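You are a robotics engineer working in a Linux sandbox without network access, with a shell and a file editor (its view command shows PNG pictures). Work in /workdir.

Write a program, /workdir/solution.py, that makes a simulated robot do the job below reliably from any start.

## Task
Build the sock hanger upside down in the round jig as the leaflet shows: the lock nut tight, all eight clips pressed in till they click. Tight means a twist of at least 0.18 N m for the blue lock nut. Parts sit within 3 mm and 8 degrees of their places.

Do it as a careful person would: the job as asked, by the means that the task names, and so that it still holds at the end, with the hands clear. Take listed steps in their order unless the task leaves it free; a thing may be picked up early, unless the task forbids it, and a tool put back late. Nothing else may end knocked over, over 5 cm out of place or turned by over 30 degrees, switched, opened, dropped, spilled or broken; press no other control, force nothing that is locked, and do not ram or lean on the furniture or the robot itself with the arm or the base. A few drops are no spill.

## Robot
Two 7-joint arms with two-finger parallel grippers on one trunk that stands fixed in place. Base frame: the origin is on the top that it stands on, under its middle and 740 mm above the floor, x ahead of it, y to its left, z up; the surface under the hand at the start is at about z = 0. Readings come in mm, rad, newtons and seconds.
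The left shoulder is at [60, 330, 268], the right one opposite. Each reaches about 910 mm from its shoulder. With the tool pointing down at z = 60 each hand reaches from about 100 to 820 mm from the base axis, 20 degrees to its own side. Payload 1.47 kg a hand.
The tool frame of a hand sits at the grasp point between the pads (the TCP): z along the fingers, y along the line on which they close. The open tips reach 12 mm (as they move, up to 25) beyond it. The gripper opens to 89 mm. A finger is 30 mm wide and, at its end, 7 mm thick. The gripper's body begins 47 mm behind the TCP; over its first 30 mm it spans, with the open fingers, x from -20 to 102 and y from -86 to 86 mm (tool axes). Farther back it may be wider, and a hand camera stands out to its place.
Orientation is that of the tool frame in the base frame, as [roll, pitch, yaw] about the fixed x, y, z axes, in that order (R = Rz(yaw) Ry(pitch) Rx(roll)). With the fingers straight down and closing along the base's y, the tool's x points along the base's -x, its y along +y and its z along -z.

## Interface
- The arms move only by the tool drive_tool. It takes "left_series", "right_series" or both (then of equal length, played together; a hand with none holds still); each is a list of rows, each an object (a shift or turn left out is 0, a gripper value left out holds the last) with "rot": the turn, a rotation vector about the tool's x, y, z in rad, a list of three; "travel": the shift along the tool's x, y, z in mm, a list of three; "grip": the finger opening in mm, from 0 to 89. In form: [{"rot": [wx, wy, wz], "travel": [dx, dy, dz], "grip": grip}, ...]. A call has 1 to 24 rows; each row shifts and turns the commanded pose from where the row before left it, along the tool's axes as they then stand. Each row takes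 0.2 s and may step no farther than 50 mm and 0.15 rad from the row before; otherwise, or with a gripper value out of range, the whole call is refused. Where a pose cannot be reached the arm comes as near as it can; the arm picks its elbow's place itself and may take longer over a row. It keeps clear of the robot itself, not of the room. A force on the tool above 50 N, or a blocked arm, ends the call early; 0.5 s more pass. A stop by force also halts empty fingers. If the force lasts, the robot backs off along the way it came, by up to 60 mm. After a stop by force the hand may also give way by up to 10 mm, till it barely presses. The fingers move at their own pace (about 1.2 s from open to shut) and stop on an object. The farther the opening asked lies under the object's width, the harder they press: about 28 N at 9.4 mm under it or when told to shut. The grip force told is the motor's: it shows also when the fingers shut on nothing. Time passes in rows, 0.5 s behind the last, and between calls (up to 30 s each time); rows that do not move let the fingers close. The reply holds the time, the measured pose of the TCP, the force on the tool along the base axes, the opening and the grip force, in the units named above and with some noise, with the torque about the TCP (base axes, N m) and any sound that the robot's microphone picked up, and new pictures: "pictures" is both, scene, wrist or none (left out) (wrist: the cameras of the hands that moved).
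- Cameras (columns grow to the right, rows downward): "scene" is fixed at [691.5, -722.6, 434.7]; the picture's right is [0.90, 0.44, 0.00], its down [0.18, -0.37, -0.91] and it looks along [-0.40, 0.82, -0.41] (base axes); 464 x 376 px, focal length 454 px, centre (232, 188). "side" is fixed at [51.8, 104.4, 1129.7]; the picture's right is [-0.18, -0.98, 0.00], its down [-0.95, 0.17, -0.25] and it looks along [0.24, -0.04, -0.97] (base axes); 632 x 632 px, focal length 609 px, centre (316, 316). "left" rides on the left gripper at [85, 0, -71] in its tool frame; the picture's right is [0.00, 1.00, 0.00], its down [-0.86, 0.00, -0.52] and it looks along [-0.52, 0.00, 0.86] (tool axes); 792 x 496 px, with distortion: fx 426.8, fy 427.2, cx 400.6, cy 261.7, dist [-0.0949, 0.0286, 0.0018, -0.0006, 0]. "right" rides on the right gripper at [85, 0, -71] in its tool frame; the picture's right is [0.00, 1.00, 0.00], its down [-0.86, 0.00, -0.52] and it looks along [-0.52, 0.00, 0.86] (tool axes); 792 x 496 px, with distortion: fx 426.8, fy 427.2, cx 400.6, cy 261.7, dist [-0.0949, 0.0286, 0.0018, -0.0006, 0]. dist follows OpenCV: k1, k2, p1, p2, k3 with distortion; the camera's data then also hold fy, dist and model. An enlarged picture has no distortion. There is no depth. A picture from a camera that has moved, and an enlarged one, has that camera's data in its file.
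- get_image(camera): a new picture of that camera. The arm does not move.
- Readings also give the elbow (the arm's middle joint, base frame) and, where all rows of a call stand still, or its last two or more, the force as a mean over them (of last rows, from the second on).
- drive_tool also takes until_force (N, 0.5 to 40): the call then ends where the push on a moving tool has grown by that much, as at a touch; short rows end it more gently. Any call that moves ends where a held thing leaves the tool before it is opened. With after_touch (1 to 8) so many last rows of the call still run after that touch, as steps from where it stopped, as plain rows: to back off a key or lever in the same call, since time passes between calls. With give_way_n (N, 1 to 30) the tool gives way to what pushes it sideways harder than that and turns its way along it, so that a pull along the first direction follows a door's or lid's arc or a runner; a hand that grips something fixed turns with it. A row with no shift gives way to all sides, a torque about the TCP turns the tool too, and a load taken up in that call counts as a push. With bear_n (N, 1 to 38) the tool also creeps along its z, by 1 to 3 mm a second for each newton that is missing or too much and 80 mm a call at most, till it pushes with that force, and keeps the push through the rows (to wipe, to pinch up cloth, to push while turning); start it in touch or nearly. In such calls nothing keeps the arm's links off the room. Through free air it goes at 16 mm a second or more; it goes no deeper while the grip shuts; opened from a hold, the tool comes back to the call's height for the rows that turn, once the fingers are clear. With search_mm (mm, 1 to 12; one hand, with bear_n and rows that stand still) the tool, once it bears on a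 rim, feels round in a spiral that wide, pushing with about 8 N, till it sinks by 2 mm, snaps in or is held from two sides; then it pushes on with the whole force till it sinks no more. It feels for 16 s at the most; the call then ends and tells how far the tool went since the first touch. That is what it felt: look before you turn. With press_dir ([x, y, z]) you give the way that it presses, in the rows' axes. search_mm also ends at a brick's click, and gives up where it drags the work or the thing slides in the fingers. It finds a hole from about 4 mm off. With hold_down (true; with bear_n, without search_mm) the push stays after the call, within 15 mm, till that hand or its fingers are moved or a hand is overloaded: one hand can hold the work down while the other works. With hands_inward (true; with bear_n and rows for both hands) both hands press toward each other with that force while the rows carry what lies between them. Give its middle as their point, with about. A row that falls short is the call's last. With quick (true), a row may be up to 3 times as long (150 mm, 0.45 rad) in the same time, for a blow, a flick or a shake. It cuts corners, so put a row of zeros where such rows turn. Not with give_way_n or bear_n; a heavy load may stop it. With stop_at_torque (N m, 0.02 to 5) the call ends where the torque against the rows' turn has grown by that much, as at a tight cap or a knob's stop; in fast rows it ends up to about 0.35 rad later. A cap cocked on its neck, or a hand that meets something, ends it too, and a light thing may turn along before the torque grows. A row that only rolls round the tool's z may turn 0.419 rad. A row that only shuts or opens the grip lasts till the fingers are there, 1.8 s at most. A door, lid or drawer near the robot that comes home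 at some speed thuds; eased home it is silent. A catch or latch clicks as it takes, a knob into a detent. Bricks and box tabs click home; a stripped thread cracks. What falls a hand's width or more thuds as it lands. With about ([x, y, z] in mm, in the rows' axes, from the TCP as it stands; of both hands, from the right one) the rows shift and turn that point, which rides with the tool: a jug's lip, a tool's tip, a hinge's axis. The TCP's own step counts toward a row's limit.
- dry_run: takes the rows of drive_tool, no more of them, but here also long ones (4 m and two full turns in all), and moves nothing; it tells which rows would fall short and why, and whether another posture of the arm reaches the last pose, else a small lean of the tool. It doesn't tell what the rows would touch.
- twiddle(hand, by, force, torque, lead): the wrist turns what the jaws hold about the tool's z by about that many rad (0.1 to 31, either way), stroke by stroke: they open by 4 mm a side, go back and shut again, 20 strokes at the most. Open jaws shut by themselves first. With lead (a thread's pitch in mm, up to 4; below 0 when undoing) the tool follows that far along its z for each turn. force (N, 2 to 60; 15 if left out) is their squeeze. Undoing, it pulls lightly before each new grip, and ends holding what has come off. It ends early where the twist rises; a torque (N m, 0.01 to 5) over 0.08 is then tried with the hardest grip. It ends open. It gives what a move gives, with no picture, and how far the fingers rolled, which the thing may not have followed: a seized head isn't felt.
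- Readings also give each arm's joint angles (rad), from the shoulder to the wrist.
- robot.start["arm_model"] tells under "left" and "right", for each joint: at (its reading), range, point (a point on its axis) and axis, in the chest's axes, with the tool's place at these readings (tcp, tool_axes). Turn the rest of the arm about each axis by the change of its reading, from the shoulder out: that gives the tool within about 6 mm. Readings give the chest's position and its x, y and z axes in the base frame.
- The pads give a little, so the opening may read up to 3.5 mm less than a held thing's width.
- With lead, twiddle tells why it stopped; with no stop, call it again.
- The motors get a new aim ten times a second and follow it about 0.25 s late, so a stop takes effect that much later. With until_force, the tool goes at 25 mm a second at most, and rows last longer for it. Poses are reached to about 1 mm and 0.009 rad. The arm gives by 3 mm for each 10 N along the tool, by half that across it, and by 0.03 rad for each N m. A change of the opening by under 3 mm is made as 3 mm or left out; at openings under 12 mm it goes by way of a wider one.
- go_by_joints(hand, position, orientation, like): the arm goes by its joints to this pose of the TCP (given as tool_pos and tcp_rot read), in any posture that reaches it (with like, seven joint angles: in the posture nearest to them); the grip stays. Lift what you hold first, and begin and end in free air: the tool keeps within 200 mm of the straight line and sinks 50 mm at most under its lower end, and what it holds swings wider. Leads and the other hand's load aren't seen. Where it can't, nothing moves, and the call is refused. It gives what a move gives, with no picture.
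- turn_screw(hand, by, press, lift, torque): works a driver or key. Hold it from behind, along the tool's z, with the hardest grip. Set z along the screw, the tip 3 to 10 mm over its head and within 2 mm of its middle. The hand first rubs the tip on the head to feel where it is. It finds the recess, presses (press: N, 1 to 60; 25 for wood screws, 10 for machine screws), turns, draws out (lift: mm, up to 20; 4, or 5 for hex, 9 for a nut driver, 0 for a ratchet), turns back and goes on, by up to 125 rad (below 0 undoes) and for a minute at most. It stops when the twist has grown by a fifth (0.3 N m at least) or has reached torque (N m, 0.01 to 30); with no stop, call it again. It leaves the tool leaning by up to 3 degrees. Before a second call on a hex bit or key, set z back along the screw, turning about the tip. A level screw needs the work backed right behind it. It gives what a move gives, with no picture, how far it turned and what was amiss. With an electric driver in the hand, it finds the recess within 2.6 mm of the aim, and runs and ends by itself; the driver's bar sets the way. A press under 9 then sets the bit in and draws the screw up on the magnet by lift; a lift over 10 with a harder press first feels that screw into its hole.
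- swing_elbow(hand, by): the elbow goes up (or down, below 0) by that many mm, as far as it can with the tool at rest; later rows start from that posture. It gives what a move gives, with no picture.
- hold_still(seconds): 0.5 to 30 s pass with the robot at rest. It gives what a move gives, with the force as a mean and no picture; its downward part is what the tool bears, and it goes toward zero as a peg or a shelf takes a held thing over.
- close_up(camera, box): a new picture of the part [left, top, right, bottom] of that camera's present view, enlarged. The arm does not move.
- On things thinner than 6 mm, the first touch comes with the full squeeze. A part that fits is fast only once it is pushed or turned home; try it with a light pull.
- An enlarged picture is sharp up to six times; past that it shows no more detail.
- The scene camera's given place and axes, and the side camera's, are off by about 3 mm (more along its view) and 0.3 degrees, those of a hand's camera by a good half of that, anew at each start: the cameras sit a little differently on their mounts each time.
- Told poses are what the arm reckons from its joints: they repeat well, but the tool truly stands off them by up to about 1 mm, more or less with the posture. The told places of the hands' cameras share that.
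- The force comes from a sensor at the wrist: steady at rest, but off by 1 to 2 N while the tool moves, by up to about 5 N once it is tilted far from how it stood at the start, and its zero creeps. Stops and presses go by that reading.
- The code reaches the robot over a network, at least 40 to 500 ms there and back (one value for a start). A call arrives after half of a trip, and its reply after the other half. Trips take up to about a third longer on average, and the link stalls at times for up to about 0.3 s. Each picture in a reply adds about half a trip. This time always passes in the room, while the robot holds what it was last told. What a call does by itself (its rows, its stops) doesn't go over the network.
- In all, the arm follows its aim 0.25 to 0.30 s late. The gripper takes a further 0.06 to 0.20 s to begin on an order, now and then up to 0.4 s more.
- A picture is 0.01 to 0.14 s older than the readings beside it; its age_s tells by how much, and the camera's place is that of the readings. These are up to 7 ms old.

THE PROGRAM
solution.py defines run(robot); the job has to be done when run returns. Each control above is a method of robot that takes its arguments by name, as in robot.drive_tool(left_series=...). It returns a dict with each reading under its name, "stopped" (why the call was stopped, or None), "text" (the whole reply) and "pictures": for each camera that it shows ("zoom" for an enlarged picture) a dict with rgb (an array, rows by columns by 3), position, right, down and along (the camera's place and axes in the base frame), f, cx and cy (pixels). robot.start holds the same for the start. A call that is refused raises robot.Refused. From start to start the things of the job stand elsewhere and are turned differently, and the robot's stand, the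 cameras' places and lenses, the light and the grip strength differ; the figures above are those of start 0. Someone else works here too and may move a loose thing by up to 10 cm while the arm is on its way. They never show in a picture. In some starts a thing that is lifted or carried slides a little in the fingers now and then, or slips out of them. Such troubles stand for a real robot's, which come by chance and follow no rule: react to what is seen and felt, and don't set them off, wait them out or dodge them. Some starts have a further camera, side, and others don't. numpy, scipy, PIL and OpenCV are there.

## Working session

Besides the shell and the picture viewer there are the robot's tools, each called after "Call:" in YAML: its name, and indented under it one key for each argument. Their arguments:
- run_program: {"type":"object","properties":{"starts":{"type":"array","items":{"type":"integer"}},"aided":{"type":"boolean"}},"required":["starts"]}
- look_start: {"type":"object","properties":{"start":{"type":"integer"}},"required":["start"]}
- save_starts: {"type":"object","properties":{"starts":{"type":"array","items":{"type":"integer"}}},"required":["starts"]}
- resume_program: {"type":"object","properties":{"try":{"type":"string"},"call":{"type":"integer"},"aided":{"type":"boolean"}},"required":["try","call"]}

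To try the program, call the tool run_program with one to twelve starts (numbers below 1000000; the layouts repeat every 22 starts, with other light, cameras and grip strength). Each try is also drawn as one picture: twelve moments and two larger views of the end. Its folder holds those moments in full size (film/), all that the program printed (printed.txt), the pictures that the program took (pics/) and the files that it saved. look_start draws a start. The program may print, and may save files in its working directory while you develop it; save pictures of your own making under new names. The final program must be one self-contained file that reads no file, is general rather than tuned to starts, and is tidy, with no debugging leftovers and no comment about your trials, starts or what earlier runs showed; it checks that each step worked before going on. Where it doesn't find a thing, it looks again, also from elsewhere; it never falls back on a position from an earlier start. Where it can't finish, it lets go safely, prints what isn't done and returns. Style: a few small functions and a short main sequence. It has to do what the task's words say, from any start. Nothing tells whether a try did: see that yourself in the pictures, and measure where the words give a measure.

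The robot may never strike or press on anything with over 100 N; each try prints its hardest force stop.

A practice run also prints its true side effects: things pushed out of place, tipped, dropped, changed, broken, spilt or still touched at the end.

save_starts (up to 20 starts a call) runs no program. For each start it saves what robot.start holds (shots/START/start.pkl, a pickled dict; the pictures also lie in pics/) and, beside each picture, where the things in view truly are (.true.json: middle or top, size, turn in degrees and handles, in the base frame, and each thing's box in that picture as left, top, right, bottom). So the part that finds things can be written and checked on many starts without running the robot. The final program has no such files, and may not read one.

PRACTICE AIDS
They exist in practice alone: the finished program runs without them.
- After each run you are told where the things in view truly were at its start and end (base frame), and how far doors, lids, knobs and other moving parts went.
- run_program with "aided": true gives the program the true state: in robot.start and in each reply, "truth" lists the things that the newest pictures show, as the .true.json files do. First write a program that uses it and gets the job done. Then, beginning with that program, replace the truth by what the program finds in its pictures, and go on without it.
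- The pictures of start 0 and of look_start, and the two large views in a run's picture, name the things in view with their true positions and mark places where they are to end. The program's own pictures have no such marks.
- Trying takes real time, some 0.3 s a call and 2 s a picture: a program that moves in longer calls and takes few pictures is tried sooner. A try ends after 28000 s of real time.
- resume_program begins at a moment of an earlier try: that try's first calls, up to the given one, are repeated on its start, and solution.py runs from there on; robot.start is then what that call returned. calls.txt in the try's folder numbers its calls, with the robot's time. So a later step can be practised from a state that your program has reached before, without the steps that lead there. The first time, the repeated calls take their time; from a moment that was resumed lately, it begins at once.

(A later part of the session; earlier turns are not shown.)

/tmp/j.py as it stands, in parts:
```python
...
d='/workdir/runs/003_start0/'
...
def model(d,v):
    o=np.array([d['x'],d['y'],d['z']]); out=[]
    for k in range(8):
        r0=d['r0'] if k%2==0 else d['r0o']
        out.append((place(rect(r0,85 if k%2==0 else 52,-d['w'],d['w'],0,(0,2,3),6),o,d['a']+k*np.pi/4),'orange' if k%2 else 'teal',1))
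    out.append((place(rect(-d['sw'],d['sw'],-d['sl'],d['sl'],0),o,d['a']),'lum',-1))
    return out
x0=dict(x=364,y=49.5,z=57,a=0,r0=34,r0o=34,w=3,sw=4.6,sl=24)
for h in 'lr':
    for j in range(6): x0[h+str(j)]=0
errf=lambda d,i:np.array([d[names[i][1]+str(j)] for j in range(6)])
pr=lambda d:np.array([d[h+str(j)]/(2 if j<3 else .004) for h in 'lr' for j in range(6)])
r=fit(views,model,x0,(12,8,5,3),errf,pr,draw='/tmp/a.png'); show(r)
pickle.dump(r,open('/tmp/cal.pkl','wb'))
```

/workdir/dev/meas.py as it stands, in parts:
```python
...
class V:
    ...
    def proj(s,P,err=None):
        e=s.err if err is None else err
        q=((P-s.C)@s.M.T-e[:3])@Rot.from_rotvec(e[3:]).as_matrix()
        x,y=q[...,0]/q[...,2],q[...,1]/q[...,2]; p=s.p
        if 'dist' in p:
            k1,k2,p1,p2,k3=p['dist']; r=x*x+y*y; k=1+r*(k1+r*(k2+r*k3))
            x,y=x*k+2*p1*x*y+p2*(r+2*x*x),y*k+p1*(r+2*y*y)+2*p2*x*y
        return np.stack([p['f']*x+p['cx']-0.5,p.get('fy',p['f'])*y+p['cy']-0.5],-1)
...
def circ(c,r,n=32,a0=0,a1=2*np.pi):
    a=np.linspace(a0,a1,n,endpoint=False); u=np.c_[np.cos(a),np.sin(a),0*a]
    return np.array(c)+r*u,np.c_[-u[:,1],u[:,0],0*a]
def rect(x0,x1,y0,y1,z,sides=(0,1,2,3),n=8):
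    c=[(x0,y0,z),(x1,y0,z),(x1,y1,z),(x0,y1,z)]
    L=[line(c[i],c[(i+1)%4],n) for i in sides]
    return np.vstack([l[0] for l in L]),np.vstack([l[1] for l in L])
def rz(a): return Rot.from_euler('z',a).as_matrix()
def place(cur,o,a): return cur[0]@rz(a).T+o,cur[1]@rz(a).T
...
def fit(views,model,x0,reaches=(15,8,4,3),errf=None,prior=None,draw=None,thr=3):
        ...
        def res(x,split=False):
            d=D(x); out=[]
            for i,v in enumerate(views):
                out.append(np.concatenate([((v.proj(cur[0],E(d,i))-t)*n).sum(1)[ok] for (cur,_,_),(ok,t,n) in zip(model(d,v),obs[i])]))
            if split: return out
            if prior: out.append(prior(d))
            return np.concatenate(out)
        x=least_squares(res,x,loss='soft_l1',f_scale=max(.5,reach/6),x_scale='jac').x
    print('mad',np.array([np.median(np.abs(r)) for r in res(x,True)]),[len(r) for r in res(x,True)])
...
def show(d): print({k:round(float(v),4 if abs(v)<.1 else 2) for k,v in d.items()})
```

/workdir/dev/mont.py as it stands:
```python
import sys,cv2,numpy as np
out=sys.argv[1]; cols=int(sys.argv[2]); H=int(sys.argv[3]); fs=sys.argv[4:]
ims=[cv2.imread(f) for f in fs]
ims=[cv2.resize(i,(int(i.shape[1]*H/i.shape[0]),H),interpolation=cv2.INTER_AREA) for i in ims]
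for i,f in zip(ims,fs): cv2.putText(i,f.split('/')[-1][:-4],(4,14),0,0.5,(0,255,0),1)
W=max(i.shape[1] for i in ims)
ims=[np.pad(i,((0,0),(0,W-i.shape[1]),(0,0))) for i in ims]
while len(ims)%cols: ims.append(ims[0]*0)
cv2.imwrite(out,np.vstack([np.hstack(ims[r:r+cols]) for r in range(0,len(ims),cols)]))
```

View /tmp/a.png

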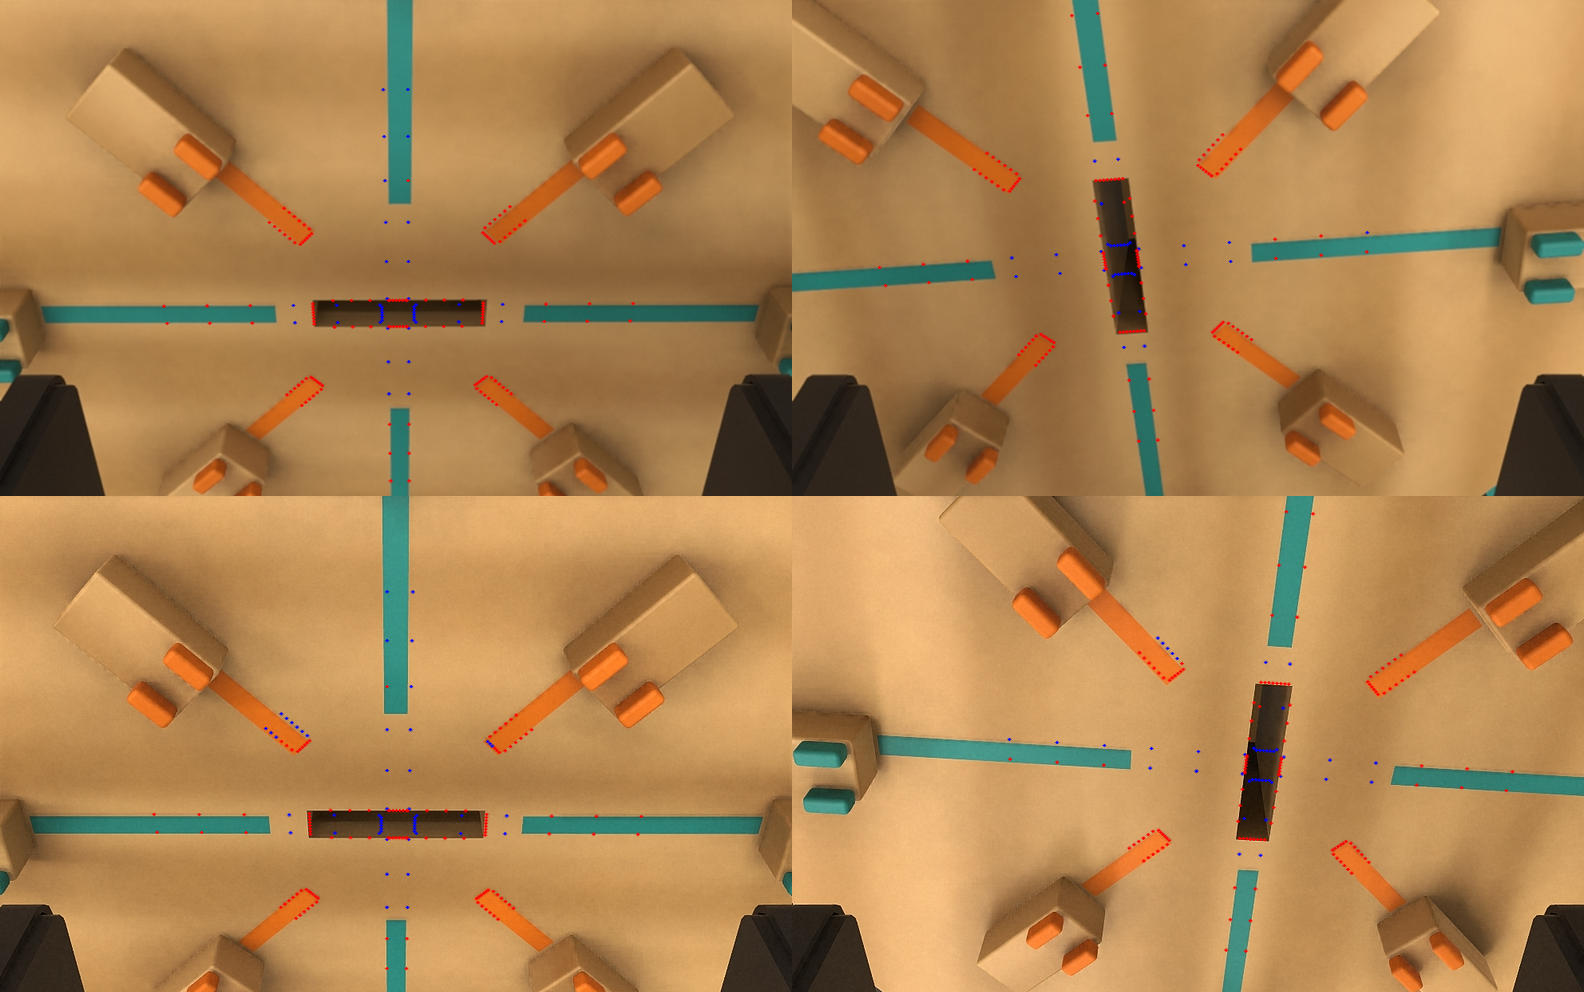

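```bash
cd /workdir; python3 - <<'E'
s=open('dev/meas.py').read()
s=s.replace("""            if prior: out.append(prior(d))
            return np.concatenate(out)
        x=least_squares(res,x,loss='soft_l1',f_scale=max(.5,reach/6),x_scale='jac').x""","""            r=np.concatenate(out); c=max(.7,reach/4); r=np.sign(r)*c*np.sqrt(np.log1p((r/c)**2))
            return np.r_[r,prior(d)] if prior else r
        x=least_squares(res,x,x_scale='jac').x""")
open('dev/meas.py','w').write(s)
E
sed -i 's/r0=34,r0o=34/r0=35,r0o=35/; s/(12,8,5,3)/(14,10,6,4,3)/; s/(2 if j<3 else .004)/(.5 if j<3 else .001)/' /tmp/j.py; python3 /tmp/j.py
```

```text
mad [0.409 0.298 1.697 2.168 0.724 0.324 0.839 2.318 0.357 0.356 0.334 0.203 0.158 0.178 1.059 1.191 0.488 1.248 0.475 2.278] [138, 139, 108, 89, 134, 139, 119, 98, 151, 145, 148, 147, 148, 148, 149, 151, 134, 146, 152, 126]
{'x': 363.94, 'y': 50.16, 'z': 58.84, 'a': 0.0001, 'r0': -4.35, 'r0o': 34.75, 'w': 2.94, 'sw': 4.52, 'sl': 24.32, 'l0': -0.69, 'l1': 1.44, 'l2': -3.34, 'l3': -0.0006, 'l4': -0.0025, 'l5': 0.0028, 'r1': -1.08, 'r2': 3.13, 'r3': 0.0021, 'r4': 0.0145, 'r5': -0.0038}
```

```bash
cd /workdir; sed -i "s/r0=d\['r0'\] if/r0=d['ri'] if/; s/a=0,r0=35/a=0,ri=35/" /tmp/j.py; python3 /tmp/j.py
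```

```text
mad [1.435 1.374 0.289 0.494 1.502 2.184 0.149 0.584 1.242 1.078 1.728 1.481 1.723 0.59  0.151 0.182 0.117 0.116 0.369 0.352] [128, 136, 172, 172, 90, 117, 167, 172, 170, 176, 169, 175, 165, 176, 176, 176, 176, 176, 176, 176]
{'x': 364.33, 'y': 49.15, 'z': 57.17, 'a': 0.0052, 'ri': 34.63, 'r0o': 34.51, 'w': 2.93, 'sw': 4.57, 'sl': 24.07, 'l0': -0.88, 'l1': 0.5, 'l2': -3.19, 'l3': -0.0005, 'l4': -0.0022, 'l5': 0.005, 'r0': -1.12, 'r1': -1.82, 'r2': 2.53, 'r3': 0.0033, 'r4': 0.0008, 'r5': -0.005}
```

```bash
cd /workdir; cat >> /tmp/j.py <<'E'
import io,contextlib
for n,v in zip(names,views):
    with contextlib.redirect_stdout(io.StringIO()) as f:
        q=fit([v],lambda d,v:model({**r,**d},v),dict(x=364,y=49.5,z=57,a=0.),(14,8,4,3))
    print(n,f.getvalue().strip(),end=' '); show(q)
E
python3 /tmp/j.py
```

```text
mad [1.435 1.374 0.289 0.494 1.502 2.184 0.149 0.584 1.242 1.078 1.728 1.481 1.723 0.59  0.151 0.182 0.117 0.116 0.369 0.352] [128, 136, 172, 172, 90, 117, 167, 172, 170, 176, 169, 175, 165, 176, 176, 176, 176, 176, 176, 176]
{'x': 364.33, 'y': 49.15, 'z': 57.17, 'a': 0.0052, 'ri': 34.63, 'r0o': 34.51, 'w': 2.93, 'sw': 4.57, 'sl': 24.07, 'l0': -0.88, 'l1': 0.5, 'l2': -3.19, 'l3': -0.0005, 'l4': -0.0022, 'l5': 0.005, 'r0': -1.12, 'r1': -1.82, 'r2': 2.53, 'r3': 0.0033, 'r4': 0.0008, 'r5': -0.005}
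jlz0 mad [0.157] [174] {'x': 363.56, 'y': 51.65, 'z': 56.44, 'a': 0.0035}
jlz1 mad [0.158] [172] {'x': 362.5, 'y': 50.07, 'z': 56.11, 'a': 0.0027}
jrz0 mad [0.143] [172] {'x': 365.4, 'y': 49.94, 'z': 60.65, 'a': 0.0011}
jrz1 mad [0.134] [172] {'x': 365.22, 'y': 48.3, 'z': 61.16, 'a': 0.0012}
jlz2 mad [0.156] [166] {'x': 363.97, 'y': 49.29, 'z': 56.4, 'a': 0.0023}
jlz3 mad [0.173] [170] {'x': 365.04, 'y': 50.66, 'z': 56.8, 'a': 0.0039}
jrz2 mad [0.149] [167] {'x': 363.64, 'y': 48.07, 'z': 60.72, 'a': -0.0001}
jrz3 mad [0.12] [172] {'x': 363.18, 'y': 49.6, 'z': 60.32, 'a': 0.0001}
jl0 mad [0.184] [176] {'x': 363.41, 'y': 51.76, 'z': 56.27, 'a': 0.0035}
jl1 mad [0.139] [176] {'x': 362.32, 'y': 50.0, 'z': 56.33, 'a': 0.004}
jl2 mad [0.169] [176] {'x': 364.02, 'y': 49.27, 'z': 56.49, 'a': 0.0023}
jl3 mad [0.156] [176] {'x': 364.95, 'y': 50.65, 'z': 56.92, 'a': 0.0039}
jl4 mad [0.133] [176] {'x': 365.43, 'y': 51.34, 'z': 57.32, 'a': 0.0026}
jl5 mad [0.165] [176] {'x': 362.48, 'y': 49.07, 'z': 56.92, 'a': 0.0024}
jr0 mad [0.111] [176] {'x': 365.42, 'y': 50.03, 'z': 60.32, 'a': 0.0014}
jr1 mad [0.099] [176] {'x': 365.36, 'y': 48.55, 'z': 61.17, 'a': 0.0002}
jr2 mad [0.115] [176] {'x': 363.64, 'y': 48.07, 'z': 60.87, 'a': 0.0005}
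jr3 mad [0.094] [176] {'x': 363.22, 'y': 49.63, 'z': 60.61, 'a': -0.0}
jr4 mad [0.079] [176] {'x': 363.23, 'y': 50.84, 'z': 60.91, 'a': 0.0002}
jr5 mad [0.085] [176] {'x': 365.37, 'y': 46.64, 'z': 60.94, 'a': 0.0005}
```

```bash
cd /workdir; python3 - <<'E'
s=open('/tmp/j.py').read()
i=s.index("errf=lambda")
s=s[:i]+'''
import io,contextlib
out={}
for h in 'lr':
    vs=[v for n,v in zip(names,views) if n[1]==h]
    x0=dict(x=364.2,y=50 if h=='l' else 49,z=56.5 if h=='l' else 60.8,a=0.002,ri=34.6,r0o=34.5,w=2.93,sw=4.57,sl=24.07,**{'e%d'%j:0 for j in range(6)})
    r=fit(vs,model,x0,(14,14,10,6,4,3),lambda d,i:np.array([d['e%d'%j] for j in range(6)]),lambda d:np.array([d['e%d'%j]/(1 if j<3 else .002) for j in range(6)])); show(r)
    out[h]=r
    for v in vs:
        v.err=np.array([r['e%d'%j] for j in range(6)])
        with contextlib.redirect_stdout(io.StringIO()) as f:
            q=fit([v],lambda d,v:model({**r,**d},v),dict(x=r['x'],y=r['y'],z=r['z'],a=0.),(8,4,3))
        print(f.getvalue().strip(),end=' '); show(q)
pickle.dump(out,open('/tmp/cal.pkl','wb'))
'''
open('/tmp/j.py','w').write(s)
E
python3 /tmp/j.py
```

```text
mad [0.309 0.438 0.394 0.225 0.223 0.309 0.183 0.195 0.174 0.226] [174, 172, 166, 170, 176, 176, 176, 176, 176, 176]
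{'x': 363.74, 'y': 50.38, 'z': 58.97, 'a': 0.0033, 'ri': 34.67, 'r0o': 34.52, 'w': 2.88, 'sw': 4.49, 'sl': 23.99, 'e0': -0.59, 'e1': 1.76, 'e2': -1.92, 'e3': 0.0007, 'e4': -0.0029, 'e5': -0.001}
mad [0.181] [174] {'x': 363.96, 'y': 50.43, 'z': 58.89, 'a': 0.0037}
mad [0.185] [172] {'x': 363.75, 'y': 50.4, 'z': 58.59, 'a': 0.003}
mad [0.163] [166] {'x': 363.63, 'y': 50.52, 'z': 58.9, 'a': 0.0026}
mad [0.206] [170] {'x': 363.75, 'y': 50.46, 'z': 59.1, 'a': 0.0042}
mad [0.169] [176] {'x': 363.82, 'y': 50.53, 'z': 58.71, 'a': 0.0038}
mad [0.144] [176] {'x': 363.56, 'y': 50.31, 'z': 58.84, 'a': 0.0043}
mad [0.15] [176] {'x': 363.67, 'y': 50.49, 'z': 58.96, 'a': 0.0023}
mad [0.159] [176] {'x': 363.68, 'y': 50.48, 'z': 59.26, 'a': 0.004}
mad [0.105] [176] {'x': 363.88, 'y': 50.37, 'z': 59.41, 'a': 0.0034}
mad [0.12] [176] {'x': 363.91, 'y': 50.29, 'z': 59.12, 'a': 0.0033}
mad [0.249 0.291 0.261 0.387 0.219 0.154 0.154 0.123 0.259 0.155] [172, 172, 168, 172, 176, 176, 176, 176, 176, 176]
{'x': 364.69, 'y': 48.98, 'z': 57.03, 'a': 0.0028, 'ri': 35.18, 'r0o': 35.12, 'w': 2.98, 'sw': 4.66, 'sl': 24.51, 'e0': -1.07, 'e1': -1.99, 'e2': -1.02, 'e3': 0.0032, 'e4': 0.0006, 'e5': -0.0023}
mad [0.169] [172] {'x': 364.95, 'y': 49.04, 'z': 56.84, 'a': 0.0035}
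mad [0.123] [172] {'x': 364.58, 'y': 49.05, 'z': 57.38, 'a': 0.0035}
mad [0.085] [168] {'x': 364.75, 'y': 49.07, 'z': 57.07, 'a': 0.0024}
mad [0.107] [172] {'x': 364.6, 'y': 49.06, 'z': 56.62, 'a': 0.0027}
mad [0.128] [176] {'x': 364.98, 'y': 49.13, 'z': 56.51, 'a': 0.0039}
mad [0.094] [176] {'x': 364.73, 'y': 49.3, 'z': 57.38, 'a': 0.0025}
mad [0.106] [176] {'x': 364.75, 'y': 49.06, 'z': 57.22, 'a': 0.003}
mad [0.095] [176] {'x': 364.63, 'y': 49.1, 'z': 56.88, 'a': 0.0026}
mad [0.085] [176] {'x': 364.9, 'y': 48.85, 'z': 57.23, 'a': 0.0026}
mad [0.093] [176] {'x': 364.65, 'y': 48.86, 'z': 57.23, 'a': 0.0027}
```

```bash
cd /workdir; cat > /tmp/p.py <<'E'
import sys; sys.path.insert(0,'/workdir/dev')
from meas import *
cal=pickle.load(open('/tmp/cal.pkl','rb')); E={h:np.array([cal[h]['e%d'%j] for j in range(6)]) for h in 'lr'}
D='/workdir/runs/004_start0/'
def vs(n,k,h): return [V(D+n+str(i)+'.pkl',E[h]) for i in k]
def facing(cur,v,sgn=1):
    P,T=cur; N=np.cross(T,[0,0,1.]); a=v.C-P.mean(0); return a
def arc(c,r,v,near,n=14,span=1.2):
    a=np.arctan2(v.C[1]-c[1],v.C[0]-c[0])+(0 if near else np.pi); return circ(c,r,n,a-span,a+span)
def hub(d,v):
    o=np.array([d['x'],d['y'],0]); out=[(circ(o+[0,0,d['H']],d['R']),'lum',1),(place(rect(-d['s'],d['s'],-d['s'],d['s'],d['H']),o,d['a']),'lum',-1)]
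    for k in range(8):
        a=d['a']+k*np.pi/4; c=o+d['rp']*np.array([np.cos(a),np.sin(a),0]); ch='orange' if k%2 else 'teal'
        out+=[(arc(c+[0,0,d['H']],d['pr'],v,1,6),ch,1),(circ(c+[0,0,d['top']],d['tr'],10),'lum' ,0)]
    return out
show(fit(vs('hub',range(4),'r'),hub,dict(x=468.5,y=-280.5,a=.07,H=10,R=29.5,s=6.4,rp=22,pr=2.7,top=17,tr=1.7),(10,8,5,3,3),draw='/tmp/hub.png',thr=1.5))
def arm(d,v):
    o=np.array([d['x'],d['y'],0]); f=lambda c:place(c,o,d['a']); L=d['L']
    sc=o+rz(d['a'])@[L,0,0]
    return [(arc(o+[0,0,d['eh']],d['eR'],v,0),'lum',1),(f(circ([0,0,d['eh']],d['er'])),'lum',-1),(f(circ([L,0,d['sh']],d['sR'])),'lum',1),(f(circ([L,0,d['sh']],d['sr'])),'lum',-1),
      (arc(o+[0,0,d['z0']],d['eR'],v,1,10,.9),'lum',1),(arc(sc+[0,0,d['z0']],d['sR'],v,1,10,.9),'lum',1)]
show(fit(vs('orange',range(3),'l'),arm,dict(x=477-36*.438,y=446+36*.9,a=np.radians(-64),L=71,eh=6,eR=7.3,er=3.3,sh=15,sR=8.7,sr=5.3,z0=0),(20,12,8,5,3),draw='/tmp/or.png',thr=1.5))
show(fit(vs('teal',range(3),'l'),arm,dict(x=281+54*.208,y=300+54*.978,a=np.radians(-102),L=107,eh=6,eR=7.3,er=3.3,sh=15,sR=8.7,sr=5.3,z0=0),(20,12,8,5,3),draw='/tmp/te.png',thr=1.5))
def nut(d,v):
    o=np.array([d['x'],d['y'],0]); return [(circ(o+[0,0,d['f']],d['R']),'b',1),(circ(o+[0,0,d['H']],d['r']),'b',1),(arc(o+[0,0,d['z0']],d['R'],v,1),'blue',1)]
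show(fit(vs('nut',[0,2],'l'),nut,dict(x=464,y=204,f=3,R=27,H=23,r=14,z0=0),(30,20,12,8,5,3),draw='/tmp/nut.png',thr=1))
def hook(d,v):
    o=np.array([d['x'],d['y'],0]); f=lambda c:place(c,o,d['a'])
    return [(circ(o+[0,0,d['f']],d['R']),'b',1),(arc(o+[0,0,d['top']],d['r'],v,0),'b',1),(f(rect(-d['bl'],d['bl'],-d['bw'],d['bw'],d['z'])),'lum',1),
    (f(rect(-d['sl'],d['sl'],-d['sw'],d['sw'],d['z'],(1,3))),'lum',-1),(f(rect(15,d['sl'],-d['sw'],d['sw'],d['z'],(0,2))),'lum',-1),(f(rect(-d['sl'],-15,-d['sw'],d['sw'],d['z'],(0,2))),'lum',-1)]
show(fit(vs('hook',range(4),'r'),hook,dict(x=496.5,y=-138.5,a=np.radians(-67),f=60,R=13,top=95,r=5,bl=36,bw=22,z=57,sl=24.3,sw=4.6),(15,12,8,5,3),draw='/tmp/hook.png',thr=1.5))
E
python3 /tmp/p.py; cd /tmp;  python3 /workdir/dev/mont.py /tmp/a.png 2 620 hub.png or.png hook.png nut.png
```

```text
mad [0.481 1.742 0.436 0.547] [187, 179, 192, 185]
{'x': 467.33, 'y': -280.64, 'a': 0.078, 'H': 9.11, 'R': 29.48, 's': 6.37, 'rp': 21.6, 'pr': 2.72, 'top': 16.66, 'tr': 1.73}
mad [0.535 0.584 0.756] [126, 93, 120]
{'x': 460.8, 'y': 477.41, 'a': -1.12, 'L': 69.2, 'eh': 8.59, 'eR': 7.23, 'er': 3.22, 'sh': 15.48, 'sR': 8.67, 'sr': 5.29, 'z0': 1.16}
mad [0.403 0.249 0.459] [117, 63, 116]
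{'x': 290.53, 'y': 351.38, 'a': -1.78, 'L': 104.6, 'eh': 8.65, 'eR': 7.19, 'er': 3.17, 'sh': 14.86, 'sR': 8.71, 'sr': 5.32, 'z0': 8.6}
mad [0.413 0.636] [9, 12]
{'x': 462.88, 'y': 204.17, 'f': 8.99, 'R': 27.52, 'H': 27.74, 'r': 14.54, 'z0': -35.04}
mad [0.441 1.214 0.256 0.21 ] [116, 106, 117, 119]
{'x': 495.9, 'y': -138.63, 'a': -1.17, 'f': 59.95, 'R': 13.07, 'top': 93.12, 'r': 5.02, 'bl': 36.27, 'bw': 22.13, 'z': 56.49, 'sl': 24.61, 'sw': 4.69}
```

View /tmp/a.png

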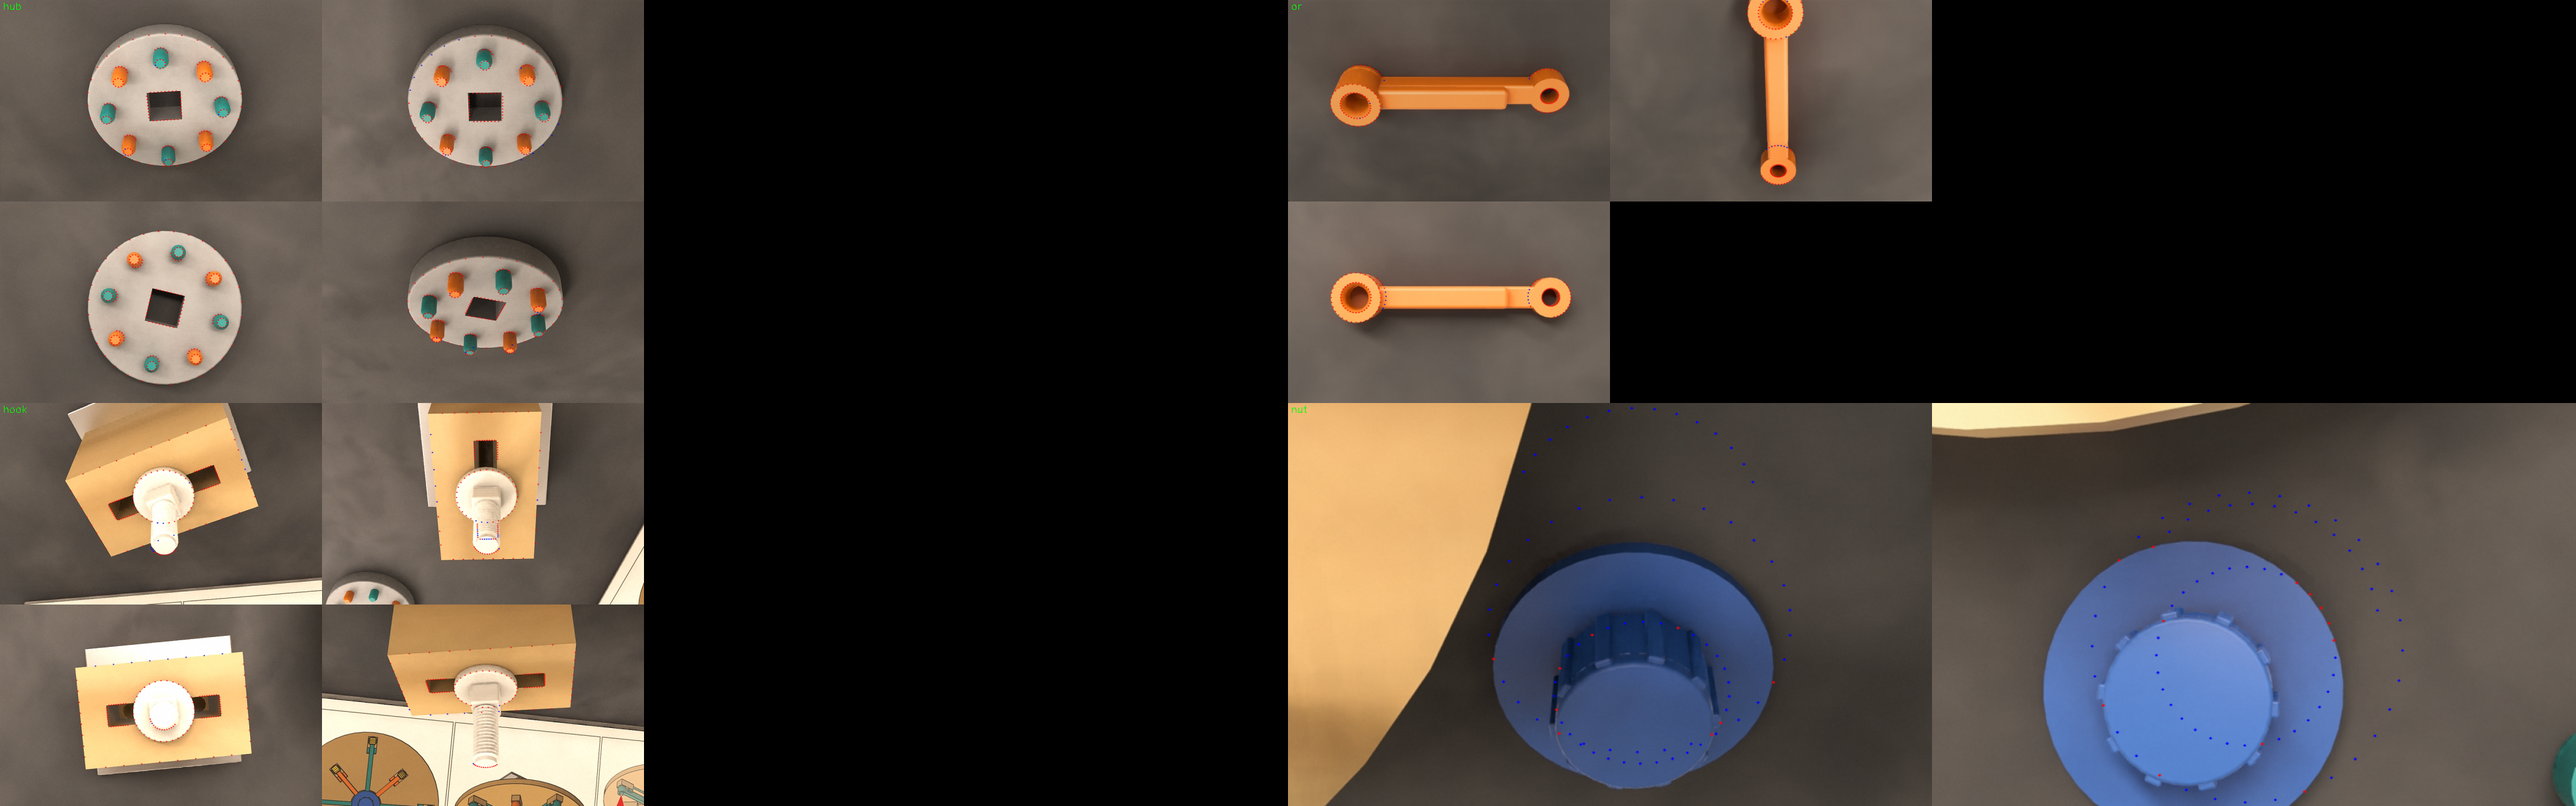

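```bash
cd /workdir; cat > dev/p1_base.py <<'E'
"""Builds the sock hanger in its jig: hook, hub, eight arms, lock nut, eight clips.

Lengths are in mm and poses are 4 x 4 matrices in the base frame. A hand's "heading" is the
compass direction of its tool x, the side that carries the camera.
"""
import cv2
import numpy as np
from scipy.ndimage import gaussian_filter1d, map_coordinates
from scipy.optimize import least_squares
from scipy.spatial import ConvexHull
from scipy.spatial.transform import Rotation


class Trouble(Exception):
    """A step did not work."""


# ---------------------------------------------------------------- poses

def pose_of(position=(0, 0, 0), turn=(0, 0, 0)):
    pose = np.eye(4)
    pose[:3, :3] = Rotation.from_rotvec(turn).as_matrix()
    pose[:3, 3] = position
    return pose


def level(position, yaw=0.0):
    return pose_of(position, (0, 0, yaw))


def tool_down(position, heading, lean=0.0):
    return level(position, heading) @ pose_of(turn=(np.pi, 0, 0)) @ pose_of(turn=(0, lean, 0))


def shifted(pose, shift):
    return pose_of(shift) @ pose


def raised(pose, height):
    return shifted(pose, (0, 0, height))


def apply(pose, points):
    return np.asarray(points, float) @ pose[:3, :3].T + pose[:3, 3]


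def turn_of(pose):
    return Rotation.from_matrix(pose[:3, :3]).as_rotvec()


def yaw_of(pose):
    return np.arctan2(pose[1, 0] - pose[0, 1], pose[0, 0] + pose[1, 1])


def heading_of(pose):
    return np.arctan2(pose[0, 1], -pose[1, 1])


def tilt_of(pose):
    return np.arccos(np.clip(pose[2, 2], -1, 1))


def wrap(angle, period=2 * np.pi):
    return (angle + period / 2) % period - period / 2


def unit(angle):
    return np.array([np.cos(angle), np.sin(angle), 0.0])


def bearing(vector):
    return np.arctan2(vector[1], vector[0])


inv, norm = np.linalg.inv, np.linalg.norm
E
cat > dev/p4_hand.py <<'E'


# ---------------------------------------------------------------- the hands

class Hand:
    def __init__(self, robot, side):
        self.robot, self.side, self.state = robot, side, robot.start
        self.sign = 1 if side == "left" else -1
        self.shoulder = np.array(robot.start["arm_model"][side]["point"][0])
        self.camera_error = np.zeros(6)
        picture = robot.start["pictures"][side]
        self.lens = picture
        self.mount = inv(self.pose) @ View(picture).told

    def read(self, name):
        return np.array(self.state[f"{self.side}_{name}"], float)

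    @property
    def pose(self):
        return pose_of(self.read("tool_pos"), Rotation.from_euler("xyz", self.read("tcp_rot")).as_rotvec())

    @property
    def width(self):
        return float(self.read("gripper_width"))

    def call(self, control, **arguments):
        self.state = getattr(self.robot, control)(**arguments)
        return self.state

    def drive(self, rows, **options):
        for first in range(0, len(rows), 24):
            reply = self.call("drive_tool", **{self.side + "_series": rows[first:first + 24]}, **options)
            if reply["stopped"]:
                break
        return reply

    def twist(self, pose):
        """How far the wrist is turned from the middle of its range at this pose."""
        return wrap(heading_of(pose) - bearing(pose[:3, 3] - self.shoulder))

    def rows_to(self, goal, step):
        """Rows along the straight line, with the wrist turning through the middle of its range."""
        start = self.pose
        joint = self.sign * self.read("joint angles")[6]
        swing = wrap(bearing(goal[:3, 3] - self.shoulder) - bearing(start[:3, 3] - self.shoulder))
        roll = self.twist(goal) - joint - wrap(self.twist(start) - joint) + swing
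        lean = turn_of(inv(level((0, 0, 0), roll) @ start) @ goal)
        shift = goal[:3, 3] - start[:3, 3]
        count = int(np.ceil(max(norm(shift) / step, (abs(roll) + norm(lean)) / 0.145, 1)))
        way = [shifted(start, shift * t) for t in np.linspace(0, 1, count + 1)]
        for k, pose in enumerate(way):
            pose[:3, :3] = (level((0, 0, 0), roll * k / count) @ start @ pose_of(turn=lean * k / count))[:3, :3]
        steps = [inv(a) @ b for a, b in zip(way, way[1:])]
        return [{"travel": s[:3, 3].tolist(), "rot": turn_of(s).tolist()} for s in steps]

    def move(self, goal, step=45, grip=None, **options):
        rows = self.rows_to(goal, step)
        if grip is not None:
            rows[0]["grip"] = grip
        return self.drive(rows, **options)

    def grip(self, opening):
        return self.drive([{"grip": opening}])
E
cat > dev/dbg0.py <<'E'

import pickle
class View:
    def __init__(s,p):
        s.told=np.eye(4); s.told[:3,:3]=np.array([p['right'],p['down'],p['along']]).T; s.told[:3,3]=p['position']
def keep(name,p):
    cv2.imwrite(name+'.png',p['rgb'][:,:,::-1]); pickle.dump(p,open(name+'.pkl','wb'))
def st(h,t=''):
    print(t,h.side,h.state['time_s'],h.read('tool_pos'),h.read('tcp_rot'),'F',h.read('ft_force'),'T',h.read('torque'),'w',h.width,h.read('grasp_force'),'J',np.round(h.read('joint angles'),2),h.state['stopped'] or '')
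def zoomat(h,P,half,name):
    v=apply(inv(h.pose@h.mount),P); u=400+427*v[0]/v[2]; w=262+427*v[1]/v[2]; k=half*427/v[2]
    p=h.robot.close_up(camera=h.side,box=[int(x) for x in [max(0,u-k*1.59),max(0,w-k),min(792,u+k*1.59),min(496,w+k)]])['pictures']['zoom']
    p['tool']=h.pose; p['width']=h.width
    print('mount',(inv(h.pose)@View(p).told)[:3,3].round(2)); keep(name,p)
def view(h,P,dist,heading,lean=0):
    T=tool_down((0,0,0),heading,lean); c=T@h.mount
    h.move(shifted(T,np.array(P)-c[:3,3]-dist*c[:3,2])); st(h,'view')
def touch(h,z,f=3):
    g=h.pose.copy(); g[2,3]=z; h.move(g,step=2,until_force=f); st(h,'touch')
E
cat > dev/e4.py <<'E'
def run(robot):
    L,R=Hand(robot,'left'),Hand(robot,'right'); pi=np.pi
    L.move(tool_down((330,350,250),-1.5)); st(L)
    # heights by touch
    R.move(tool_down((330,-20,150),pi*.9-pi*.5),grip=10); R.move(tool_down((395,-30,92),1.2)); touch(R,70)
    R.move(tool_down((395,-30,120),1.2));R.move(tool_down((364.7,-82,120),pi/2));R.move(tool_down((364.7,-82,102),pi/2)); touch(R,85)
    R.move(raised(R.pose,80))
    h=np.radians(113)
    R.move(tool_down((496,-138.5,170),h),grip=30); R.move(tool_down((496,-138.5,97),h),step=20); R.grip(0); st(R,'hook')
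    R.move(tool_down((496,-138.5,200),h),step=15)
    R.move(tool_down((380,-60,260),0)); P=np.array([380,-60,215.])
    view(L,P,270,pi/2*0.999-0.0,-0.85) if L.twist(tool_down((380,200,0),pi/2))<2.5 else None
    zoomat(L,P,55,'hookside0'); st(R)
    R.move(tool_down((380,-60,260),pi/2)); zoomat(L,P,55,'hookside1'); st(R)
    R.move(tool_down((496,-138.5,200),h)); R.move(tool_down((496,-138.5,103),h),step=10); touch(R,90,4); R.grip(30); R.move(raised(R.pose,100))
    h=np.radians(37)
    C=np.array([256.3,-205.2,0])
    R.move(tool_down(C+[0,0,200],h)); R.move(tool_down(C+[0,0,60],h),grip=26); zoomat(R,C+[0,0,35],32,'clippre'); R.grip(0); st(R,'clip')
    R.move(tool_down(C+[0,0,130],h),step=10); zoomat(R,C+[0,0,100],32,'clipup')
    R.move(tool_down((380,-60,245),0)); st(R); zoomat(L,P,36,'clipside0')
    R.move(tool_down((380,-60,245),pi/2)); st(R); zoomat(L,P,36,'clipside1')
    R.move(tool_down(C+[0,0,130],h)); R.move(tool_down(C+[0,0,78],h)); touch(R,50,4); R.grip(26); R.move(raised(R.pose,100))
    R.move(tool_down((300,-300,250),h))
    L.move(tool_down((400,260,220),1.0))
    N=np.array([463,206,0.])
    view(L,N+[0,0,12],170,0.9); zoomat(L,N+[0,0,12],35,'nut0')
    view(L,N+[0,0,12],170,2.0); zoomat(L,N+[0,0,12],35,'nut1')
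    view(L,N+[0,0,12],190,1.0,.5); zoomat(L,N+[0,0,12],35,'nut2')
    view(L,N+[0,0,12],190,1.8,-.45); zoomat(L,N+[0,0,12],35,'nut3')
E
cat dev/p1_base.py dev/p4_hand.py dev/dbg0.py dev/e4.py > solution.py
```

```text
(no output)
```

Call:
run_program:
  starts: [0]

```text
start 0: the program ran to its end; ended at 81 s after 49 calls; force stops 0; side effects: none; picture: runs/005_start0/film.png
truly, at the start (base frame, mm): white hanger hook middle [496.0, -138.0, 50.0], turned -67.0 degrees; grey pinned hub middle [468.0, -280.0, 9.0], turned -86.0 degrees; long teal arm middle [215.0, 243.0, 8.0], turned -73.0 degrees; short orange arm middle [116.0, 433.0, 8.0], turned -85.0 degrees; long teal arm middle [281.0, 300.0, 8.0], turned -102.0 degrees; short orange arm middle [253.0, 479.0, 8.0], turned -52.0 degrees; long teal arm middle [342.0, 274.0, 8.0], turned -79.0 degrees; short orange arm middle [333.0, 463.0, 8.0], turned -95.0 degrees; long teal arm middle [412.0, 315.0, 8.0], turned -66.0 degrees; short orange arm middle [477.0, 446.0, 8.0], turned -64.0 degrees; yellow swivel clip middle [133.0, -125.0, 31.0], turned -53.0 degrees; yellow swivel clip middle [161.0, -161.0, 31.0], turned -53.0 degrees; yellow swivel clip middle [188.0, -198.0, 31.0], turned -53.0 degrees; yellow swivel clip middle [216.0, -235.0, 31.0], turned -53.0 degrees; yellow swivel clip middle [174.0, -95.0, 31.0], turned -53.0 degrees; yellow swivel clip middle [201.0, -132.0, 31.0], turned -53.0 degrees
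truly, at the end (base frame, mm): white hanger hook middle [496.0, -138.0, 50.0], turned -67.0 degrees; grey pinned hub middle [468.0, -280.0, 9.0], turned -86.0 degrees; long teal arm middle [215.0, 243.0, 8.0], turned -73.0 degrees; short orange arm middle [116.0, 433.0, 8.0], turned -85.0 degrees; long teal arm middle [281.0, 300.0, 8.0], turned -102.0 degrees; short orange arm middle [253.0, 479.0, 8.0], turned -52.0 degrees; long teal arm middle [342.0, 274.0, 8.0], turned -79.0 degrees; short orange arm middle [333.0, 463.0, 8.0], turned -95.0 degrees; long teal arm middle [412.0, 315.0, 8.0], turned -66.0 degrees; short orange arm middle [477.0, 446.0, 8.0], turned -64.0 degrees; yellow swivel clip middle [133.0, -124.0, 31.0], turned -53.0 degrees; yellow swivel clip middle [161.0, -161.0, 31.0], turned -53.0 degrees; yellow swivel clip middle [188.0, -198.0, 31.0], turned -53.0 degrees; yellow swivel clip middle [216.0, -235.0, 31.0], turned -53.0 degrees; yellow swivel clip middle [174.0, -95.0, 31.0], turned -53.0 degrees; yellow swivel clip middle [201.0, -132.0, 31.0], turned -53.0 degrees
8.2  95.2 280.3] [-3.131  0.846  1.574] F [ 0.4 -1.2  0.3] T [ 0.18  0.05 -0.05] w 88.8 0.1 J [ 0.04 -0.47  0.18  2.52  1.03  1.16  1.28] 
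mount [ 85.16  -0.4  -70.98]
 right 24.4 [380.5 -60.3 259.4] [-3.142  0.     0.   ] F [-0.2 -0.4  0.1] T [ 0.06 -0.04  0.01] w 9.6 28.0 J [ 1.17 -0.21 -0.44  2.15 -0.09  1.18  0.78] 
mount [ 85.16  -0.2  -71.12]
 right 34.1 [380.8 -59.7 260.7] [-3.142  0.     1.567] F [-0.2 -0.5  0.1] T [ 0.07 -0.05  0.01] w 9.6 28.0 J [ 1.34 -0.23 -0.59  2.14 -0.13  1.19 -0.75] 
touch right 41.0 [ 496.3 -138.3   96.8] [-3.14   0.     1.978] F [-0.6 -0.5  0.6] T [ 0.05 -0.07  0.01] w 9.6 27.9 J [ 1.17  0.29 -0.78  2.18  0.3   0.77 -1.78] stopped in row 6 (right hand): the force on the tool changed by as much as was asked; the commanded pose now lies on the row's line, as far along as the tool got
mount [ 84.93   0.3  -70.23]
clip right 49.8 [ 257.1 -205.2   59.5] [3.14e+00 2.00e-03 6.49e-01] F [ 0.1 -0.4  0.2] T [0.06 0.   0.01] w 12.9 28.0 J [ 0.87 -0.53 -0.42  3.05 -0.36  0.61  0.16] 
mount [ 84.54   0.38 -69.63]
 right 53.7 [380.6 -59.7 244.9] [-3.14e+00 -3.00e-03  0.00e+00] F [ 0.3 -0.2 -0.2] T [0.01 0.03 0.  ] w 12.9 28.5 J [ 0.93 -0.18 -0.22  2.19 -0.04  1.13  0.74] 
mount [ 85.21  -0.2  -71.34]
 right 56.6 [379.7 -60.3 245.2] [-3.138e+00  2.000e-03  1.567e+00] F [-0.2 -0.1  0.2] T [ 0.   -0.05  0.01] w 12.9 27.8 J [ 1.02 -0.19 -0.3   2.18 -0.06  1.14 -0.82] 
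mount [ 85.08  -0.2  -71.19]
touch right 63.3 [ 256.7 -204.8   59.6] [-3.14   0.     0.647] F [ 0.1 -0.2  0.7] T [0.01 0.03 0.01] w 12.9 28.6 J [ 0.73 -0.51 -0.23  3.06 -0.2   0.59  0.05] stopped in row 11 (right hand): the force on the tool changed by as much as was asked; the commanded pose now lies on the row's line, as far along as the tool got
view left 72.0 [463.7 207.7  86.2] [-3.136  0.005  0.906] F [ 0.1 -0.2  0.2] T [0.03 0.02 0.  ] w 88.8 0.1 J [-0.08  0.09  0.37  2.4  -0.04  0.67  1.23] 
mount [ 85.    -0.59 -70.82]
view left 74.3 [461.9 207.9  86.9] [3.138 0.    1.999] F [0.  0.  0.4] T [0.   0.01 0.  ] w 88.8 0.2 J [-0.01  0.07  0.3   2.41 -0.04  0.66  2.32] 
mount [ 8.555e+01 -5.000e-02 -7.080e+01]
view left 77.2 [444.2 177.7  99.5] [ 3.133 -0.501  0.998] F [ 0.   1.  -0.1] T [-0.11  0.01 -0.05] w 88.8 0.0 J [ 0.18  0.06  0.4   2.43 -0.76  0.82  2.15] 
mount [ 85.37  -0.77 -70.8 ]
view left 80.5 [450.1 256.6  89.4] [-3.133  0.447  1.803] F [ 0.  -0.6  0.4] T [0.13 0.01 0.01] w 88.8 0.0 J [-0.1  -0.02  0.13  2.56  0.78  0.64  1.19] 
mount [ 85.47  -0.49 -71.24]
```

```bash
cd /workdir/runs/005_start0; head -4 printed.txt | cut -c1-150; python3 ../../dev/mont.py /tmp/a.png 3 380 hookside?.png clipside?.png clippre.png clipup.png; cat > /tmp/n.py <<'E'
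exec(open('/tmp/p.py').read().split('def hub')[0])
D='/workdir/runs/005_start0/'
def nut(d,v):
    o=np.array([d['x'],d['y'],0]); return [(circ(o+[0,0,d['f']],d['R']),'b',1),(circ(o+[0,0,d['H']],d['r']),'b',1),(arc(o+[0,0,d['z0']],d['R'],v,1),'blue',1)]
V4=vs('nut',range(4),'l')
cs=[np.argwhere(v.ch['blue']>15).mean(0)[::-1] for v in V4]
c=least_squares(lambda P:np.concatenate([v.proj(P)-c for v,c in zip(V4,cs)]),[460,200,10]).x; print(c)
show(fit(V4,nut,dict(x=c[0],y=c[1],f=5,R=27,H=23,r=14,z0=1),(30,20,12,8,5,3),draw='/tmp/nut.png',thr=.7))
D='/workdir/runs/004_start0/'
def rest(d,v):
    o=np.array([363.74,50.38,0]); f=lambda c:place(c,o,np.pi/2+.003)
    return [(f(rect(d['r0'],d['r1'],d['y']-d['w'],d['y']+d['w'],d['z'])),'lum',0)]+[(f(rect(d['f0'],d['f1'],d['y']+s*d['c']-d['t'],d['y']+s*d['c']+d['t'],d['fz'])),'teal',1) for s in (-1,1)]
for i in range(5):
    v=vs('rest',[i],'l')[0]; m=((v.ch['teal']>10)).astype(np.uint8)
E
python3 /tmp/n.py
```

```text
 left 3.1 [329.9 350.3 249.7] [ 3.140e+00 -3.000e-03 -1.497e+00] F [0.  0.1 0.1] T [-0.01  0.   -0.01] w 88.8 0.1 J [ 0.3  -0.76 -0.3   2.59 -0.21  1.
touch right 9.5 [396.  -30.2  82.9] [ 3.140e+00 -2.000e-03  1.201e+00] F [-0.2 -0.3  0.8] T [ 0.02 -0.01  0.01] w 9.6 0.0 J [ 1.28  0.19 -0.55  2.3   
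touch right 13.7 [364.6 -82.1  97.1] [-3.142  0.005  1.569] F [-0.1  0.1  0.8] T [ 0.03 -0.06  0.02] w 9.6 0.4 J [ 1.25 -0.04 -0.57  2.5  -0.04  0.68 
hook right 19.1 [ 495.2 -138.3   96.7] [3.14  0.005 1.972] F [ 0.1 -0.2  0. ] T [ 0.05 -0.01  0.  ] w 9.6 28.0 J [ 1.09  0.26 -0.69  2.19  0.24  0.76 
[474.752 205.752   4.56 ]
mad [0.355 0.763 1.015 0.468] [70, 75, 75, 72]
{'x': 475.52, 'y': 203.12, 'f': 4.7, 'R': 27.07, 'H': 21.3, 'r': 14.03, 'z0': 0.82}
```

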